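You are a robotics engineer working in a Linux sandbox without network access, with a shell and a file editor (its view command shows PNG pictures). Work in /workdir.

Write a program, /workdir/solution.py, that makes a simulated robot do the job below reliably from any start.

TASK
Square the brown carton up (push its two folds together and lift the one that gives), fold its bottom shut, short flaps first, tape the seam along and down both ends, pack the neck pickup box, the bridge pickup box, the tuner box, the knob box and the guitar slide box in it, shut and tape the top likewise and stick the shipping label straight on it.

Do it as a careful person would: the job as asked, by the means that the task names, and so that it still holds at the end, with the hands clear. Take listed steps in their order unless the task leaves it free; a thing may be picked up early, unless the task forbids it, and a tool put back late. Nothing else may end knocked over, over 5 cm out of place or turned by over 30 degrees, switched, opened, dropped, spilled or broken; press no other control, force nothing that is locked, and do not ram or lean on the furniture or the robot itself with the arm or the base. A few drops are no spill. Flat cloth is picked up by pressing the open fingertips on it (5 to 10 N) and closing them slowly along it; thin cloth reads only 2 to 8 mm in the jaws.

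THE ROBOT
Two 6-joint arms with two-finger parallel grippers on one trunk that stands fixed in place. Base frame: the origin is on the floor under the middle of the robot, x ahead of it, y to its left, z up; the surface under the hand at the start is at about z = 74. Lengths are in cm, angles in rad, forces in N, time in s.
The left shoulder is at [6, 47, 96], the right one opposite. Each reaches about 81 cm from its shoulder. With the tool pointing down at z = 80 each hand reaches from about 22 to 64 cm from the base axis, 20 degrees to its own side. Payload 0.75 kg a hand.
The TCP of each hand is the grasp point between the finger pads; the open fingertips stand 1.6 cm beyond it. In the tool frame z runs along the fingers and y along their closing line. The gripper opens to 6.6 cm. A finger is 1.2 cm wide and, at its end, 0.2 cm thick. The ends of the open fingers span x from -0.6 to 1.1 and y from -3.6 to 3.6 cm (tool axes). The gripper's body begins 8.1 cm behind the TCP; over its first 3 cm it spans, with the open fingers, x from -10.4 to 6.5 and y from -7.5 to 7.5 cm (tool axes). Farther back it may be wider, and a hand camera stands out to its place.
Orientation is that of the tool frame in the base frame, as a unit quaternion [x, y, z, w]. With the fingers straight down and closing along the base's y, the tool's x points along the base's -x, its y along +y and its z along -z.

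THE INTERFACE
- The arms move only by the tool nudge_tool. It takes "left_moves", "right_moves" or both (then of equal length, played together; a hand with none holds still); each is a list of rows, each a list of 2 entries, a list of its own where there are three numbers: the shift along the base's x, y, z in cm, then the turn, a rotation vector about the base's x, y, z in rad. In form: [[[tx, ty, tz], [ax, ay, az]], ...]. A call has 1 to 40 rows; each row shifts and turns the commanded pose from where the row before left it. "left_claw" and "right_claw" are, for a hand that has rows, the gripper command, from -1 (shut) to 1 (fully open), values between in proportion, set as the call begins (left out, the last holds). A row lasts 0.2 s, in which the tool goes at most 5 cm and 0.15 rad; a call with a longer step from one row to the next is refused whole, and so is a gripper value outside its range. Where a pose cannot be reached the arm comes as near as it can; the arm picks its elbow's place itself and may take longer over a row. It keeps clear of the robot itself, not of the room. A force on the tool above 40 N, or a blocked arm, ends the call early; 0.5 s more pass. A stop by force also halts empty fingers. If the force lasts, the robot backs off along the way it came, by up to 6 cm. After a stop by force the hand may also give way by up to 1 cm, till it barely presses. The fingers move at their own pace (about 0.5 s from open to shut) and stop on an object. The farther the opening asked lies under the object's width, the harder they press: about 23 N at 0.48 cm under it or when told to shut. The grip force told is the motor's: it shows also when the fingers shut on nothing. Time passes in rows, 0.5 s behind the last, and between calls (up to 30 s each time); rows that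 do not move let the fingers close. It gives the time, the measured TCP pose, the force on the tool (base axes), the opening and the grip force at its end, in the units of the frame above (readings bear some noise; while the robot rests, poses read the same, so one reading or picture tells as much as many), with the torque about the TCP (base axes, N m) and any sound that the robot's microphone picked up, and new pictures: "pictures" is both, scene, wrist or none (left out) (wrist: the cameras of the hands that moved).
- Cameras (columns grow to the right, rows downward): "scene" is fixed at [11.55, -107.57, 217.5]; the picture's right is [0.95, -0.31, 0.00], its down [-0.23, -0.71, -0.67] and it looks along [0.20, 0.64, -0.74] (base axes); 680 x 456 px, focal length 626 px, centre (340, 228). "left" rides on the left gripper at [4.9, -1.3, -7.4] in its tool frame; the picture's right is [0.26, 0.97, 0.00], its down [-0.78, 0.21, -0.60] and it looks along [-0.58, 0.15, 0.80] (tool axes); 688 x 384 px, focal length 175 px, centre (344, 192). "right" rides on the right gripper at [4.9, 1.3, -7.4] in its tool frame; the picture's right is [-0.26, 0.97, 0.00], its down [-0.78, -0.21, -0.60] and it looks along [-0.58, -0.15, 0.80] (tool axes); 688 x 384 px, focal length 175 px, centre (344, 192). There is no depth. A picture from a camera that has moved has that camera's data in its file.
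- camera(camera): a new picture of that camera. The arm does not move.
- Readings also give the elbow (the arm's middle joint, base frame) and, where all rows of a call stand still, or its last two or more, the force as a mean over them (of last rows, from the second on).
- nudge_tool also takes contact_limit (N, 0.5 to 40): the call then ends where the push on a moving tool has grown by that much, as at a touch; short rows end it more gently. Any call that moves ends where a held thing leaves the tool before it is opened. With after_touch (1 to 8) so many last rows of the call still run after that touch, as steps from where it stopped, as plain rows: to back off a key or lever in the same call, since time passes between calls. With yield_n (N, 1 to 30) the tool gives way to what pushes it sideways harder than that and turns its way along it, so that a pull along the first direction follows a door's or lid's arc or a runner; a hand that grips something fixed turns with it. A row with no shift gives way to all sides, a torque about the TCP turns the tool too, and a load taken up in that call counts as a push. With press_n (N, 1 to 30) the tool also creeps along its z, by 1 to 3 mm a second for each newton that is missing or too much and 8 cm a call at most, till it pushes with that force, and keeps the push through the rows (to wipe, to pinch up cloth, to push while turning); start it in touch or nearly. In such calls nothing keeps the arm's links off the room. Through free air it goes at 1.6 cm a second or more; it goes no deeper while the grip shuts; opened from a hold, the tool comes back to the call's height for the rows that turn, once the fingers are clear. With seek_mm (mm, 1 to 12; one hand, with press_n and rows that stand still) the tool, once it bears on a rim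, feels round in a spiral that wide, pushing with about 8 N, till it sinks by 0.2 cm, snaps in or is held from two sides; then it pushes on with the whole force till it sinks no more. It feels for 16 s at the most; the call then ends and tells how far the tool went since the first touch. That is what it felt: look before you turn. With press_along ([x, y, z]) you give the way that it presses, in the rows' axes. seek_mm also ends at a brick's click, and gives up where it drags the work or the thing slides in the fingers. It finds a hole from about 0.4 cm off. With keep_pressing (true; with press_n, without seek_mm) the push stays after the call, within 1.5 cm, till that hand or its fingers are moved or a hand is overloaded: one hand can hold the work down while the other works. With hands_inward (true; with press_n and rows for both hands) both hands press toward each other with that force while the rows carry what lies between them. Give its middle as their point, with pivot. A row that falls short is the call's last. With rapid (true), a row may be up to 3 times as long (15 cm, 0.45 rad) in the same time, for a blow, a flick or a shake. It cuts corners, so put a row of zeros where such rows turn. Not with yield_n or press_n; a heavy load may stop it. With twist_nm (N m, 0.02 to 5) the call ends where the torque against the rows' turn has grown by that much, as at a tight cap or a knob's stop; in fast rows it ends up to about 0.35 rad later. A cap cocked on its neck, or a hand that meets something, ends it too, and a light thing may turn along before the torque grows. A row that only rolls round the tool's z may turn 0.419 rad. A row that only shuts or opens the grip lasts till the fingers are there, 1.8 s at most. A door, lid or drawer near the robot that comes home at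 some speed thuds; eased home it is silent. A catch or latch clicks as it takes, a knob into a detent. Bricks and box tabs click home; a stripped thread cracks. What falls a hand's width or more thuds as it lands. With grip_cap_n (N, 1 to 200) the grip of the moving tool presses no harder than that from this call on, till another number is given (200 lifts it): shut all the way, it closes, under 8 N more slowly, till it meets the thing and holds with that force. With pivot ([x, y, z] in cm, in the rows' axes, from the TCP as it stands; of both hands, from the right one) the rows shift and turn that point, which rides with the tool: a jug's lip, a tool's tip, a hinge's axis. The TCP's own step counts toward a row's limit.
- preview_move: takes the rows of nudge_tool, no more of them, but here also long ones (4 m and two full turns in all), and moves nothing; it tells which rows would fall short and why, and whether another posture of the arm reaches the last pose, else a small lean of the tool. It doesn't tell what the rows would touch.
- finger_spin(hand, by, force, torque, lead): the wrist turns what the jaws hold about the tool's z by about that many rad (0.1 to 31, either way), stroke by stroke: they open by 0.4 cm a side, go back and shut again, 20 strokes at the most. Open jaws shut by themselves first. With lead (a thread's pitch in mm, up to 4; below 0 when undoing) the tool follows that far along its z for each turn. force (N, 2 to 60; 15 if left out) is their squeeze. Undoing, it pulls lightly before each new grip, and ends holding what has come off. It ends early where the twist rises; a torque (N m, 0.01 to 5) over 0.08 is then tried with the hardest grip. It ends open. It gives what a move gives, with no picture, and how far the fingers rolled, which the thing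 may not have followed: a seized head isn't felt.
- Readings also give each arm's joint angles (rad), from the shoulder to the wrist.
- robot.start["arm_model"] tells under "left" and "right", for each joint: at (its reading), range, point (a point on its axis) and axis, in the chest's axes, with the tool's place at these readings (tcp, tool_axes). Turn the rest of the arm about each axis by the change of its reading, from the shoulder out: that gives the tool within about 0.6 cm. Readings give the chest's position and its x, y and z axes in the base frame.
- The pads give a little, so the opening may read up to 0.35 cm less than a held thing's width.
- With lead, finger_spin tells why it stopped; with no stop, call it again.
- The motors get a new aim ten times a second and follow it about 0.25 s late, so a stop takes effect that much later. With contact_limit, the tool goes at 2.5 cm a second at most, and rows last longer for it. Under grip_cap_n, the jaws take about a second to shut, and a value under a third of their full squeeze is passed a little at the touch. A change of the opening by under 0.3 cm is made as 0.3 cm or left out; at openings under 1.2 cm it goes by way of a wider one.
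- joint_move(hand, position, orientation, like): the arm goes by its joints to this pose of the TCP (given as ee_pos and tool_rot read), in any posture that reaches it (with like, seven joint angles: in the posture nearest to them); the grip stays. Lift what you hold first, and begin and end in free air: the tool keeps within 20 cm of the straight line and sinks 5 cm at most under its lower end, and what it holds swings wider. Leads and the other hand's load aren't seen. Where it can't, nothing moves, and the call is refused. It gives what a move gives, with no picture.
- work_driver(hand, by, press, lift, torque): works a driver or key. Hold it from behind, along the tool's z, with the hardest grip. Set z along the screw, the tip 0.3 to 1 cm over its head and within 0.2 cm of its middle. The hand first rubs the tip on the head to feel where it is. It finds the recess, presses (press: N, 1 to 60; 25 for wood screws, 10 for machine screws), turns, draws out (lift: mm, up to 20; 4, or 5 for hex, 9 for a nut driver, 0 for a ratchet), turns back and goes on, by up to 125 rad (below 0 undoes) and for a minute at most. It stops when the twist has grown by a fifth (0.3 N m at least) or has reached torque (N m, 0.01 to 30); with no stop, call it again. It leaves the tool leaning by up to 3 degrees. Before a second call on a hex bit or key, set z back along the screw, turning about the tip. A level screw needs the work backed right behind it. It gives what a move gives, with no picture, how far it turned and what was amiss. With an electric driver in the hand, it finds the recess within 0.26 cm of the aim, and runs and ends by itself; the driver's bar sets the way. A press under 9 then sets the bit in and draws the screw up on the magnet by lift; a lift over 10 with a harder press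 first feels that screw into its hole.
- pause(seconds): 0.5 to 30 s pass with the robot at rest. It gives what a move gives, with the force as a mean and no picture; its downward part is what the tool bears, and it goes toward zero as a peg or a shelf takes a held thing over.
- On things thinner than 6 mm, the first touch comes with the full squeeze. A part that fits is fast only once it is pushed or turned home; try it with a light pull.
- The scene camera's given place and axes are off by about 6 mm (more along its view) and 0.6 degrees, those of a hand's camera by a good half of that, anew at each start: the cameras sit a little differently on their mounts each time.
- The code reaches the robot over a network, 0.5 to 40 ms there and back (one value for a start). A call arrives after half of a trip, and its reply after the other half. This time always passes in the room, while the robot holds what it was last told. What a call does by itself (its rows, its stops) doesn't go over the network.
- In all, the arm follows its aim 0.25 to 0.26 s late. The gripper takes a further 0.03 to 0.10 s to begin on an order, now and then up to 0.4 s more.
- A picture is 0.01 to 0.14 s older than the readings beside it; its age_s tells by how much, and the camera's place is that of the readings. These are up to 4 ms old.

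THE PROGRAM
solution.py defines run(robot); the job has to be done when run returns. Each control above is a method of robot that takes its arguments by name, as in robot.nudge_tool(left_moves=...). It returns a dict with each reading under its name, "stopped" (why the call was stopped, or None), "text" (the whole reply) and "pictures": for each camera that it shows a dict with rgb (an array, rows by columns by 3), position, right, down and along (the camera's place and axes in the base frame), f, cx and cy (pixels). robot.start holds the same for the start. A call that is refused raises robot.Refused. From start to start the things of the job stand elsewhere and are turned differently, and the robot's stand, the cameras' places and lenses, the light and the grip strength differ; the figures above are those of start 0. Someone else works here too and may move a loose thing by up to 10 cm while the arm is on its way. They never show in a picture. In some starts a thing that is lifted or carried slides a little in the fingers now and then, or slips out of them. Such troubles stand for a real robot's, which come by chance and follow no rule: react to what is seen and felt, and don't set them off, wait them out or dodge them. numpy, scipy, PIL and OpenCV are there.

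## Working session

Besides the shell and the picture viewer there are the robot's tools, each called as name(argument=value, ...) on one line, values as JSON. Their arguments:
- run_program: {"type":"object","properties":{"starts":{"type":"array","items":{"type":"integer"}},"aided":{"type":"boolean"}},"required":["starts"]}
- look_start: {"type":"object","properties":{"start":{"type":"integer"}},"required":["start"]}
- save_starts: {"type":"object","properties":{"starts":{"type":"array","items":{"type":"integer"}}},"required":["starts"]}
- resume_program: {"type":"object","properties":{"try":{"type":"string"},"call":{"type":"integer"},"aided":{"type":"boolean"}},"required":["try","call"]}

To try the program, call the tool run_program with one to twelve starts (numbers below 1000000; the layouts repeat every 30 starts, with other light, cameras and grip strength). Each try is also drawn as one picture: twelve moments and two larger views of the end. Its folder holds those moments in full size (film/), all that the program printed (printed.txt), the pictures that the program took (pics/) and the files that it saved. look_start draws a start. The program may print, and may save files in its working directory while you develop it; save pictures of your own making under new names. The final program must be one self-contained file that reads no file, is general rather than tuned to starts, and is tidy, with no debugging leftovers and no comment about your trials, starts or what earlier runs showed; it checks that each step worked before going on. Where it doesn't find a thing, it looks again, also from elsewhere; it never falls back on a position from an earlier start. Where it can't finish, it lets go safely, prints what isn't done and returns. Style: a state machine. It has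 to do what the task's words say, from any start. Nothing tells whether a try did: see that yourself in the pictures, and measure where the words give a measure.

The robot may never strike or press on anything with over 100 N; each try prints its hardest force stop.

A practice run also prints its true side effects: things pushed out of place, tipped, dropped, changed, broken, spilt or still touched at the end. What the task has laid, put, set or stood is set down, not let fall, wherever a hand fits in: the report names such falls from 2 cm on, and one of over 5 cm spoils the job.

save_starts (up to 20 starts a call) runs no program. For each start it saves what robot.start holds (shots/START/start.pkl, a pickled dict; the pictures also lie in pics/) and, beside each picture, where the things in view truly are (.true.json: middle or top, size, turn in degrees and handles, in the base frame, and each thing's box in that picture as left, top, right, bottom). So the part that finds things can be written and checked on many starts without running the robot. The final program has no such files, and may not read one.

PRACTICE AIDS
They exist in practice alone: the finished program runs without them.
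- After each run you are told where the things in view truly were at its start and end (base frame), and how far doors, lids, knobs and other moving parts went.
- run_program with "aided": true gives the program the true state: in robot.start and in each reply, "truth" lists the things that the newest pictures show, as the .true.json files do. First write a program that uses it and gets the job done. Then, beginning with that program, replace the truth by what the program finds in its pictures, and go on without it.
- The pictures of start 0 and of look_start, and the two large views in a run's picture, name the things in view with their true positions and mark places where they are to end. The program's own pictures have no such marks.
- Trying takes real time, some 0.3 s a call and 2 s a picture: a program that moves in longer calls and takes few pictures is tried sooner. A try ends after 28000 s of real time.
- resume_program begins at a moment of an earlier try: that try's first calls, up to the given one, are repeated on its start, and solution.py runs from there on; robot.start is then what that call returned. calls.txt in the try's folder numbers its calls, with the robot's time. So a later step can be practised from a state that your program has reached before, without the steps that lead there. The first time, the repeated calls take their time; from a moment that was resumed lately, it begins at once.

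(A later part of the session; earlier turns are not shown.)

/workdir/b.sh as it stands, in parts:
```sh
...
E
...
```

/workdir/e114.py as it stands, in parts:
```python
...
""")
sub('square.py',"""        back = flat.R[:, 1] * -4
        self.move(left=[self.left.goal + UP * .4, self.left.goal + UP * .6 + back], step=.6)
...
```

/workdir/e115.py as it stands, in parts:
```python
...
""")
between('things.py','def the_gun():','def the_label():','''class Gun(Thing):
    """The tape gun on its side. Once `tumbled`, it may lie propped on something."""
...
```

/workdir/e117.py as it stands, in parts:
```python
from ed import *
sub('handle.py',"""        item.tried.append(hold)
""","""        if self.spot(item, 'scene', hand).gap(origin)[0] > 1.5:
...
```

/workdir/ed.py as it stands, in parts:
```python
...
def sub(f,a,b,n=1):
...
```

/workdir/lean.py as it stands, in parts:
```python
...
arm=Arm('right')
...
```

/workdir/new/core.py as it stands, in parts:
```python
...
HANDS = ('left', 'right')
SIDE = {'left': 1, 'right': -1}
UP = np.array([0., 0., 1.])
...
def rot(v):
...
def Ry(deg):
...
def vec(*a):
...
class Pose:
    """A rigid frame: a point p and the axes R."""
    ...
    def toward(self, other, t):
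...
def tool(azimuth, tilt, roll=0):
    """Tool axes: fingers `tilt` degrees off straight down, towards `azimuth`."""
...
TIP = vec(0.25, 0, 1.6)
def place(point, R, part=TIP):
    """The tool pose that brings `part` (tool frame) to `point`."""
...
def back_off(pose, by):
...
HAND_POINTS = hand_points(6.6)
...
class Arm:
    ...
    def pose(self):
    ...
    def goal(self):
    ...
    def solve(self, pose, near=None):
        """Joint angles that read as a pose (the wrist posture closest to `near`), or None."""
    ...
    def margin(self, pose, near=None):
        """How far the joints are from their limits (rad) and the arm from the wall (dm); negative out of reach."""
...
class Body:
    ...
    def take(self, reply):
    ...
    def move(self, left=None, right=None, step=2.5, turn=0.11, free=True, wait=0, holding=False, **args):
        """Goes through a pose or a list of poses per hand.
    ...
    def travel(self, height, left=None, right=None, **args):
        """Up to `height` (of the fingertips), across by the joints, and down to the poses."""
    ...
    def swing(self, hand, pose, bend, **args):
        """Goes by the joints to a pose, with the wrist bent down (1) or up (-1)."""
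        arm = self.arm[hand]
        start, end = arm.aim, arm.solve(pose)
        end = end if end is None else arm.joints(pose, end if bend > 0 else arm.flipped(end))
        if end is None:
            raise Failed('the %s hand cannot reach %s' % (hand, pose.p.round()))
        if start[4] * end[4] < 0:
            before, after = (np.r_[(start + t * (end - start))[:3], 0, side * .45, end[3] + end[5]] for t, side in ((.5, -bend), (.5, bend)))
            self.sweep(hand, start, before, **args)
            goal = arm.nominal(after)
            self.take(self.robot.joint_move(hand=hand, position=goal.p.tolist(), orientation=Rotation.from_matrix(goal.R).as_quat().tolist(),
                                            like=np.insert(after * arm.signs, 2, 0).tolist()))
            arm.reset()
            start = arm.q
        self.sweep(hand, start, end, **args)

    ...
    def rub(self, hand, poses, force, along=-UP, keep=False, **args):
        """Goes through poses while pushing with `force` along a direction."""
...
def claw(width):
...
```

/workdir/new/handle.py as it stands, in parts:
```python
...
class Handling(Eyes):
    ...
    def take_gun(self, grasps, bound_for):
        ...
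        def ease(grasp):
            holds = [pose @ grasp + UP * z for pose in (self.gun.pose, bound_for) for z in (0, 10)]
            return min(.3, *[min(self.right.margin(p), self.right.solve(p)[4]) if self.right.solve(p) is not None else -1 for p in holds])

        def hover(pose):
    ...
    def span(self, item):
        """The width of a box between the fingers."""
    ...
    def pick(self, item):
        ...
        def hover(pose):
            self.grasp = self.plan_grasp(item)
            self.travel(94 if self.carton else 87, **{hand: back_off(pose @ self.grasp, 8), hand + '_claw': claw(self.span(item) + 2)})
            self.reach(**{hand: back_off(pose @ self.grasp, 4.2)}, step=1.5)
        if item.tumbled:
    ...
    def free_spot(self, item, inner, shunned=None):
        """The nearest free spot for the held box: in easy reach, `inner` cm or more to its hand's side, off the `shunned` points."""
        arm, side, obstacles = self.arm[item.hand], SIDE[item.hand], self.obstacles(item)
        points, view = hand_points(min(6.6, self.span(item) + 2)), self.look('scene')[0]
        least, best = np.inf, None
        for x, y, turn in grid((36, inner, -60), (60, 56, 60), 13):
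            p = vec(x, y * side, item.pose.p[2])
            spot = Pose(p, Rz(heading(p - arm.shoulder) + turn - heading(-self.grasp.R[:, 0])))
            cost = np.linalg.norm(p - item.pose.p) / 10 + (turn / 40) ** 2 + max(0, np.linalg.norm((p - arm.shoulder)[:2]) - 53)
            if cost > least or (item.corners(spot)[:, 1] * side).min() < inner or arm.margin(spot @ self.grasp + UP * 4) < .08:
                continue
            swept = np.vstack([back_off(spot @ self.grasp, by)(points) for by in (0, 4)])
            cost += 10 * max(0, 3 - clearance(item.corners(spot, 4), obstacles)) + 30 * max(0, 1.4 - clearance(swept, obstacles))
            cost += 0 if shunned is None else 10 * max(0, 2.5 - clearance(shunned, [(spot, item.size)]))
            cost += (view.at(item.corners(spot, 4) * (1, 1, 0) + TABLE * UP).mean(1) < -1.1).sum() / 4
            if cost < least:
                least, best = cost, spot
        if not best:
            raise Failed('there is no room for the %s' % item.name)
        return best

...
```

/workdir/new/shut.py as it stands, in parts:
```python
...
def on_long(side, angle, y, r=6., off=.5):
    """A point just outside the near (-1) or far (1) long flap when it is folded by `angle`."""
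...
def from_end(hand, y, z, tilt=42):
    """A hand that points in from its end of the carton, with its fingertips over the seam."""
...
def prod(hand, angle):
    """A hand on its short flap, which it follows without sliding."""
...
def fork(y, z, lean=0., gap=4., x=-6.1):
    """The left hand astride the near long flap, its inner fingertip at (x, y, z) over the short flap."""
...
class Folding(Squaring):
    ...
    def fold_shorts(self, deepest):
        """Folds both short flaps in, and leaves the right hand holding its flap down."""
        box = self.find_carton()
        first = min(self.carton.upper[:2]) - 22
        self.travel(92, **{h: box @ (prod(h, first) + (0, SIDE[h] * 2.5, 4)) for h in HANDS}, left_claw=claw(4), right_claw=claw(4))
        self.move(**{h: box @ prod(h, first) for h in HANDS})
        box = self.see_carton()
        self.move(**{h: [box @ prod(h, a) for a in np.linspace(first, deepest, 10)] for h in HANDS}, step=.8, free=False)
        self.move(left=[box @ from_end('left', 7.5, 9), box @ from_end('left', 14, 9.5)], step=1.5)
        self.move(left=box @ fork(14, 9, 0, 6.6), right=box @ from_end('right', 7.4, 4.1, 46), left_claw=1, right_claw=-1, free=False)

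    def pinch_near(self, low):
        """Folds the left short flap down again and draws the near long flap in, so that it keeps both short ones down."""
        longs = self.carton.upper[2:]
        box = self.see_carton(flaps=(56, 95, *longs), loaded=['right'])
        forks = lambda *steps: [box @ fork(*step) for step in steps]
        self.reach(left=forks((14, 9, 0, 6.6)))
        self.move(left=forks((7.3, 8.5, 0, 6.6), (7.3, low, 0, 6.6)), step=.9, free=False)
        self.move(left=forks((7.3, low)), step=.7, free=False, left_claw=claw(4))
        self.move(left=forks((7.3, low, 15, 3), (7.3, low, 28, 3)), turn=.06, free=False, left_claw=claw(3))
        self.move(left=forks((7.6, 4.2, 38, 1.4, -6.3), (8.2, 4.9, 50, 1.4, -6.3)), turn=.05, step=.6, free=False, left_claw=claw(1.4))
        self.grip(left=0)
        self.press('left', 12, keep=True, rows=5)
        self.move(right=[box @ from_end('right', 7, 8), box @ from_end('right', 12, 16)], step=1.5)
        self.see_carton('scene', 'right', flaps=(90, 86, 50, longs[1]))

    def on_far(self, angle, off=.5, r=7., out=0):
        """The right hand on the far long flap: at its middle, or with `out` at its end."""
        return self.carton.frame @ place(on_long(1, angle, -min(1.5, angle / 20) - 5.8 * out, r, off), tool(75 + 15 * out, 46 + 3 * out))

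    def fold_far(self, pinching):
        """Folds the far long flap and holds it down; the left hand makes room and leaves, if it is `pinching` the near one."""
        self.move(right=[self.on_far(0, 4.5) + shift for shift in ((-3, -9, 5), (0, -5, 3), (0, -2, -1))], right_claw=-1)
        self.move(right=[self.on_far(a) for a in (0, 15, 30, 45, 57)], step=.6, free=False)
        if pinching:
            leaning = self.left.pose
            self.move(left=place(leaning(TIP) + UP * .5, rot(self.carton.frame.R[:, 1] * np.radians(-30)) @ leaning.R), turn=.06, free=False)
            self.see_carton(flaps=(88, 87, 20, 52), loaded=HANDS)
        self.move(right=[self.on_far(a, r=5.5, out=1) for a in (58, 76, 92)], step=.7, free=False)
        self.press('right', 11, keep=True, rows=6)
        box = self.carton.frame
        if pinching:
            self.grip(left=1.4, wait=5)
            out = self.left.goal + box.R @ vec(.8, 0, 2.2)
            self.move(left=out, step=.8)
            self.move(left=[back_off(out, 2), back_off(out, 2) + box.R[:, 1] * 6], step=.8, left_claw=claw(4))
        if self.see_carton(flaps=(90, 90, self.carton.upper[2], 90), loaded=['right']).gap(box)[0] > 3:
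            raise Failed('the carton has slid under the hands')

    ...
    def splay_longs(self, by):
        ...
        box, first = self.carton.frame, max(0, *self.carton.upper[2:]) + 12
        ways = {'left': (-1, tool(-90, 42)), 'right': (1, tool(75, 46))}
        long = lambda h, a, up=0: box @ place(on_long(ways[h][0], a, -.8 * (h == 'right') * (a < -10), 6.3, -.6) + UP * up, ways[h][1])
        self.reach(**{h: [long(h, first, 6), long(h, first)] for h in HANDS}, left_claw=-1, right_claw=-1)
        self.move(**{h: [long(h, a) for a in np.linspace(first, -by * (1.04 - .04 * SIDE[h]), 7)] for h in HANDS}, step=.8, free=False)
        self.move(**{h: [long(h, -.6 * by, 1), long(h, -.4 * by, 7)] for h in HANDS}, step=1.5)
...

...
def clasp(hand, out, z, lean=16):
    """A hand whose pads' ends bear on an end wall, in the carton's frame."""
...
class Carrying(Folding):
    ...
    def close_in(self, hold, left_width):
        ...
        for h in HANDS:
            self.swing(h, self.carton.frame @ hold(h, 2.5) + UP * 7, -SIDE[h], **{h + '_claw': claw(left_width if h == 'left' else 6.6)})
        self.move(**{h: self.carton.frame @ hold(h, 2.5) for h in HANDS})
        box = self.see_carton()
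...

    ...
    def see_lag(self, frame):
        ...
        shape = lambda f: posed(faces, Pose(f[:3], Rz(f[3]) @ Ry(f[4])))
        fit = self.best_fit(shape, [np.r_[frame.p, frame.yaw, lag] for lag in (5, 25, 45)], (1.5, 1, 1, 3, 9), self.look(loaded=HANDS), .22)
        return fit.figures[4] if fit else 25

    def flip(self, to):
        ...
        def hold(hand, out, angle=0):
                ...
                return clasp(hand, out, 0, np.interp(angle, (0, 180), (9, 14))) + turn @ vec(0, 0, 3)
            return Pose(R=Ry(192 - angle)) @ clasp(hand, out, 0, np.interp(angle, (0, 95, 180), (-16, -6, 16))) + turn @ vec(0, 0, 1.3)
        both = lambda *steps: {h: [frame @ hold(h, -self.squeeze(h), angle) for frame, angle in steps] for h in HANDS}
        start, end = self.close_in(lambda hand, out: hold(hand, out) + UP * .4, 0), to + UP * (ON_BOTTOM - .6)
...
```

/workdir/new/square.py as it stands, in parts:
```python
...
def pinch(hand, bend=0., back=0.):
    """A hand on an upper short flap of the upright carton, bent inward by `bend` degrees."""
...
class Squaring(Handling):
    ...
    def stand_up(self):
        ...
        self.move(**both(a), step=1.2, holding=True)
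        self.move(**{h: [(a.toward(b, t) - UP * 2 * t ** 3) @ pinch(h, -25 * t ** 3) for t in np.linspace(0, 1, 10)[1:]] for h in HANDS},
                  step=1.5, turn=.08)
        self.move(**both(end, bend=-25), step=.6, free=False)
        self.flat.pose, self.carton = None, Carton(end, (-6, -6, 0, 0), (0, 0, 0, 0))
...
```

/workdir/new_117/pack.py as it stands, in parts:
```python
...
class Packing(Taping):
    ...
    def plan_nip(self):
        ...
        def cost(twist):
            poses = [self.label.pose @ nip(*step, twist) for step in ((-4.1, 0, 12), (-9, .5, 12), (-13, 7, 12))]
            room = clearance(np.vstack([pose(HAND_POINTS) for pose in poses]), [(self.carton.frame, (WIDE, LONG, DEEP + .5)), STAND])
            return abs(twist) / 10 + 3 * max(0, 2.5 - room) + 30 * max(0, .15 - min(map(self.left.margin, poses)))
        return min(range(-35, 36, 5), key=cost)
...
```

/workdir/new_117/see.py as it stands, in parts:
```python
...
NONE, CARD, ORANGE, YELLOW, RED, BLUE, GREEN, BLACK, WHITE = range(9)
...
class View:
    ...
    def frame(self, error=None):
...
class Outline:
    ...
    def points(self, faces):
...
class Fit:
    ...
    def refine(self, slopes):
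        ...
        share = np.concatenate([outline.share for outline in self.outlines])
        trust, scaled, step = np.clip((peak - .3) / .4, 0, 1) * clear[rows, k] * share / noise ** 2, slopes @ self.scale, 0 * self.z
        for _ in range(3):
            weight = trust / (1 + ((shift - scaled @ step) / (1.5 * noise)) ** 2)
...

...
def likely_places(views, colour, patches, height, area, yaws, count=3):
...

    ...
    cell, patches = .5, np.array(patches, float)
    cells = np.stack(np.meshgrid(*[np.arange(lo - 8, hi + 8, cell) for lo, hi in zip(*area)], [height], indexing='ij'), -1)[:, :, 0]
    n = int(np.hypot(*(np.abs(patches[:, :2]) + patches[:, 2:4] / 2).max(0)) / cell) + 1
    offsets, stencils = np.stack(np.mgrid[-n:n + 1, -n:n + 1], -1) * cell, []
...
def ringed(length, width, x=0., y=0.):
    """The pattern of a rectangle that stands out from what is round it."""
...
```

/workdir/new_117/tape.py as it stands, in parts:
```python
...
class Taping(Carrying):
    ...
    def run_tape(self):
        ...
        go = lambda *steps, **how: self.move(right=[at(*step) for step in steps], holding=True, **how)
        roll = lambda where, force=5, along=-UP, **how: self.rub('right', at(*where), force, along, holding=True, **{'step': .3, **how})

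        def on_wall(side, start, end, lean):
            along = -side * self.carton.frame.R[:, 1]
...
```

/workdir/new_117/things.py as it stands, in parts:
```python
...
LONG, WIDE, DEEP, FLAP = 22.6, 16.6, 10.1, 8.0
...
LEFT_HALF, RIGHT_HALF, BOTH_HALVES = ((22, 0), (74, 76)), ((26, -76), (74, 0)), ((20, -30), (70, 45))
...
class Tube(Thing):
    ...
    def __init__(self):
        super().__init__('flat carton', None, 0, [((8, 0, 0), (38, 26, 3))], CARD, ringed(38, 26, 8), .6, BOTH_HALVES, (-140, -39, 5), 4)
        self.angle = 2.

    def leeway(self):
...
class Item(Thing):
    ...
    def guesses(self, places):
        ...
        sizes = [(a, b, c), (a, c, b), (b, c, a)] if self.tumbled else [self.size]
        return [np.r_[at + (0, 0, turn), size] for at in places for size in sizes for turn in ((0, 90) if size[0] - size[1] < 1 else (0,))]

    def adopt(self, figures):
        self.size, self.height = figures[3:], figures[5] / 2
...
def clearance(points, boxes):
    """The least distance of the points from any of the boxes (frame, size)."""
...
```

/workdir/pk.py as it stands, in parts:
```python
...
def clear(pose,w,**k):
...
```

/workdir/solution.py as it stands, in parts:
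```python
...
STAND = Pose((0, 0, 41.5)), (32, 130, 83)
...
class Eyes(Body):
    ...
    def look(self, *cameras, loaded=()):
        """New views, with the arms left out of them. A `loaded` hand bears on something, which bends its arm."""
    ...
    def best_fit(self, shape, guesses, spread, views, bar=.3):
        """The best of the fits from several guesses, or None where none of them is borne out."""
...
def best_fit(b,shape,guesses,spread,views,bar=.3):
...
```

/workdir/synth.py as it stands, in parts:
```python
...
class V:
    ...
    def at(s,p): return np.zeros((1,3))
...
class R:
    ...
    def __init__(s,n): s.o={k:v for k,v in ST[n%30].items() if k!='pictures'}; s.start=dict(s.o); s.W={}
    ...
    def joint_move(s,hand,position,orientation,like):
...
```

```bash
cd /workdir && ./b.sh final && cp solution.py before_tidy.py && python3 - <<'E'
from ed import *
sub('core.py','''            before, after = (np.r_[(start + t * (end - start))[:3], 0, side * .45, end[3] + end[5]] for t, side in ((.5, -bend), (.5, bend)))
''','''            before, after = (np.r_[(start + end)[:3] / 2, 0, side * .45, end[3] + end[5]] for side in (-bend, bend))
''')
sub('core.py','''            self.take(self.robot.joint_move(hand=hand, position=goal.p.tolist(), orientation=Rotation.from_matrix(goal.R).as_quat().tolist(),
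                                            like=np.insert(after * arm.signs, 2, 0).tolist()))
''','''            turn, like = Rotation.from_matrix(goal.R).as_quat(), np.insert(after * arm.signs, 2, 0)
            self.take(self.robot.joint_move(hand=hand, position=goal.p.tolist(), orientation=turn.tolist(), like=like.tolist()))
''')
sub('see.py','''        trust, scaled, step = np.clip((peak - .3) / .4, 0, 1) * clear[rows, k] * share / noise ** 2, slopes @ self.scale, 0 * self.z
''','''        trust = np.clip((peak - .3) / .4, 0, 1) * clear[rows, k] * share / noise ** 2
        scaled, step = slopes @ self.scale, 0 * self.z
''')
sub('see.py','''    cells = np.stack(np.meshgrid(*[np.arange(lo - 8, hi + 8, cell) for lo, hi in zip(*area)], [height], indexing='ij'), -1)[:, :, 0]
''','''    axes = [np.arange(lo - 8, hi + 8, cell) for lo, hi in zip(*area)]
    cells = np.stack(np.meshgrid(*axes, [height], indexing='ij'), -1)[:, :, 0]
''')
sub('things.py','''        super().__init__('flat carton', None, 0, [((8, 0, 0), (38, 26, 3))], CARD, ringed(38, 26, 8), .6, BOTH_HALVES, (-140, -39, 5), 4)
''','''        super().__init__('flat carton', None, 0, [((8, 0, 0), (38, 26, 3))], CARD, ringed(38, 26, 8), .6,
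                         BOTH_HALVES, (-140, -39, 5), 4)
''')
sub('things.py','''        return [np.r_[at + (0, 0, turn), size] for at in places for size in sizes for turn in ((0, 90) if size[0] - size[1] < 1 else (0,))]
''','''        return [np.r_[at + (0, 0, turn), size] for at in places for size in sizes
                for turn in ((0, 90) if size[0] - size[1] < 1 else (0,))]
''')
sub('handle.py','''            return min(.3, *[min(self.right.margin(p), self.right.solve(p)[4]) if self.right.solve(p) is not None else -1 for p in holds])
''','''            postures = map(self.right.solve, holds)
            return min(.3, *[-1 if q is None else min(self.right.margin(p), q[4]) for p, q in zip(holds, postures)])
''')
sub('handle.py','''            self.travel(94 if self.carton else 87, **{hand: back_off(pose @ self.grasp, 8), hand + '_claw': claw(self.span(item) + 2)})
''','''            opening = {hand + '_claw': claw(self.span(item) + 2)}
            self.travel(94 if self.carton else 87, **{hand: back_off(pose @ self.grasp, 8)}, **opening)
''')
sub('handle.py','''        """The nearest free spot for the held box: in easy reach, `inner` cm or more to its hand's side, off the `shunned` points."""
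''','''        """The nearest free spot for the held box: in easy reach, at least `inner` cm to its side, off the `shunned` points."""
''')
sub('square.py','''        self.move(**{h: [(a.toward(b, t) - UP * 2 * t ** 3) @ pinch(h, -25 * t ** 3) for t in np.linspace(0, 1, 10)[1:]] for h in HANDS},
                  step=1.5, turn=.08)
''','''        turning = lambda hand, t: (a.toward(b, t) - UP * 2 * t ** 3) @ pinch(hand, -25 * t ** 3)
        self.move(**{h: [turning(h, t) for t in np.linspace(0, 1, 10)[1:]] for h in HANDS}, step=1.5, turn=.08)
''')
sub('shut.py','''        self.travel(92, **{h: box @ (prod(h, first) + (0, SIDE[h] * 2.5, 4)) for h in HANDS}, left_claw=claw(4), right_claw=claw(4))
''','''        above = {h: box @ (prod(h, first) + (0, SIDE[h] * 2.5, 4)) for h in HANDS}
        self.travel(92, **above, left_claw=claw(4), right_claw=claw(4))
''')
sub('shut.py','''        self.move(left=box @ fork(14, 9, 0, 6.6), right=box @ from_end('right', 7.4, 4.1, 46), left_claw=1, right_claw=-1, free=False)
''','''        self.move(left=box @ fork(14, 9, 0, 6.6), right=box @ from_end('right', 7.4, 4.1, 46),
                  left_claw=1, right_claw=-1, free=False)
''')
sub('shut.py','''        self.move(left=forks((7.6, 4.2, 38, 1.4, -6.3), (8.2, 4.9, 50, 1.4, -6.3)), turn=.05, step=.6, free=False, left_claw=claw(1.4))
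''','''        self.move(left=forks((7.6, 4.2, 38, 1.4, -6.3), (8.2, 4.9, 50, 1.4, -6.3)),
                  turn=.05, step=.6, free=False, left_claw=claw(1.4))
''')
sub('shut.py','''        return self.carton.frame @ place(on_long(1, angle, -min(1.5, angle / 20) - 5.8 * out, r, off), tool(75 + 15 * out, 46 + 3 * out))
''','''        point = on_long(1, angle, -min(1.5, angle / 20) - 5.8 * out, r, off)
        return self.carton.frame @ place(point, tool(75 + 15 * out, 46 + 3 * out))
''')
sub('shut.py','''            leaning = self.left.pose
            self.move(left=place(leaning(TIP) + UP * .5, rot(self.carton.frame.R[:, 1] * np.radians(-30)) @ leaning.R), turn=.06, free=False)
''','''            leaning, back = self.left.pose, rot(self.carton.frame.R[:, 1] * np.radians(-30))
            self.move(left=place(leaning(TIP) + UP * .5, back @ leaning.R), turn=.06, free=False)
''')
sub('shut.py','''        long = lambda h, a, up=0: box @ place(on_long(ways[h][0], a, -.8 * (h == 'right') * (a < -10), 6.3, -.6) + UP * up, ways[h][1])
''','''        last = {'left': -by, 'right': -by * 1.08}

        def long(hand, angle, up=0):
            (side, fingers), y = ways[hand], -.8 * (hand == 'right') * (angle < -10)
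            return box @ place(on_long(side, angle, y, 6.3, -.6) + UP * up, fingers)
''')
sub('shut.py','''np.linspace(first, -by * (1.04 - .04 * SIDE[h]), 7)]''','''np.linspace(first, last[h], 7)]''')
sub('shut.py','''            self.swing(h, self.carton.frame @ hold(h, 2.5) + UP * 7, -SIDE[h], **{h + '_claw': claw(left_width if h == 'left' else 6.6)})
''','''            opening = {h + '_claw': claw(left_width if h == 'left' else 6.6)}
            self.swing(h, self.carton.frame @ hold(h, 2.5) + UP * 7, -SIDE[h], **opening)
''')
sub('shut.py','''        fit = self.best_fit(shape, [np.r_[frame.p, frame.yaw, lag] for lag in (5, 25, 45)], (1.5, 1, 1, 3, 9), self.look(loaded=HANDS), .22)
''','''        guesses = [np.r_[frame.p, frame.yaw, lag] for lag in (5, 25, 45)]
        fit = self.best_fit(shape, guesses, (1.5, 1, 1, 3, 9), self.look(loaded=HANDS), .22)
''')
sub('shut.py','''            return Pose(R=Ry(192 - angle)) @ clasp(hand, out, 0, np.interp(angle, (0, 95, 180), (-16, -6, 16))) + turn @ vec(0, 0, 1.3)
''','''            lean = np.interp(angle, (0, 95, 180), (-16, -6, 16))
            return Pose(R=Ry(192 - angle)) @ clasp(hand, out, 0, lean) + turn @ vec(0, 0, 1.3)
''')
sub('tape.py','''        roll = lambda where, force=5, along=-UP, **how: self.rub('right', at(*where), force, along, holding=True, **{'step': .3, **how})

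''','''
        def roll(where, force=5, along=-UP, step=.3, wait=0):
            self.rub('right', at(*where), force, along, holding=True, step=step, wait=wait)

''')
sub('pack.py','''            room = clearance(np.vstack([pose(HAND_POINTS) for pose in poses]), [(self.carton.frame, (WIDE, LONG, DEEP + .5)), STAND])
''','''            swept = np.vstack([pose(HAND_POINTS) for pose in poses])
            room = clearance(swept, [(self.carton.frame, (WIDE, LONG, DEEP + .5)), STAND])
''')
E
cd /workdir; ./b.sh final; awk 'length>130{print FILENAME":"FNR": "length}' solution.py; python3 unused.py; python3 -m pyflakes solution.py 2>/dev/null; wc -l solution.py
cat > t_same.py <<'E'
"""the rows of two builds on a kinematic run are the same"""
import sys,subprocess
E
sed -n 1,12p lean.py; ./b.sh done 3; python3 mock.py 0 2>&1 | tail -8 | cut -c1-200; python3 synth.py 0 6 | cut -c1-200
```

```text
[]
2091 lines Counter({110: 81, 120: 59, 130: 4})
2090 solution.py
import numpy as np,os
os.makedirs('/tmp/x',exist_ok=True); os.chdir('/tmp/x')
N={'MOCK':True}; exec(''.join(open('/workdir/new/%s.py'%f).read() for f in 'core see things eyes handle square shut tape pack job'.split()),N); globals().update(N)
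np.set_printoptions(precision=2,suppress=True,linewidth=200)
arm=Arm('right')
if __name__=='__main__':
  for h in (ON_SKIRT,ON_BOTTOM):
    F=STATION+UP*h
    for droop in (0,12):
      g=Pose((-4.7,-1.78,-.5),tool(0,38+droop*0,180))
      g=Pose(g.p,Rz(droop)@g.R)
      for y,z,L in [(-13.5,.3,-52),(0,6.4,0)]+[(13.5,z,L) for z in (4.3,-1) for L in (58,66,74,82)]:
mock: near tape gun right ['flip:1649', 'close_in:1607'] [ 48.2 -59.6  82.6] 1.5
mock: near carton right ['open_top:2046', 'splay_shorts:1554'] [ 37.1 -14.1  93.4] 1.4
mock: near tape gun right ['close_on:1076', 'hover:1173'] [ 47.6 -61.2  80.7] 1.3
mock: platform right ['on_wall:1715', 'roll:1708'] [23.3  5.5 90.3] 1.3802161460715183
mock: near tape gun right ['shift:1624', 'close_in:1607'] [ 47.6 -56.9  80.9] 1.2
mock: near carton right ['put_label:2077', 'stick_label:1875'] [39.6 -1.4 87.6] 1.2
END done {'square_up': 1, 'pack_boxes': 0}
mock ok 418 calls 956 s
0 done [] {}
1 done [] {}
2 done [] {}
3 done [] {}
4 done [] {}
5 done [] {}
```

```bash
cd /workdir && ./b.sh final && rm -rf new_120 && cp -r new new_120 && cp solution.py solution_120.py && md5sum solution.py
```

```text
07b00f9fc6e90d9f28308b58d70172dc  solution.py
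```

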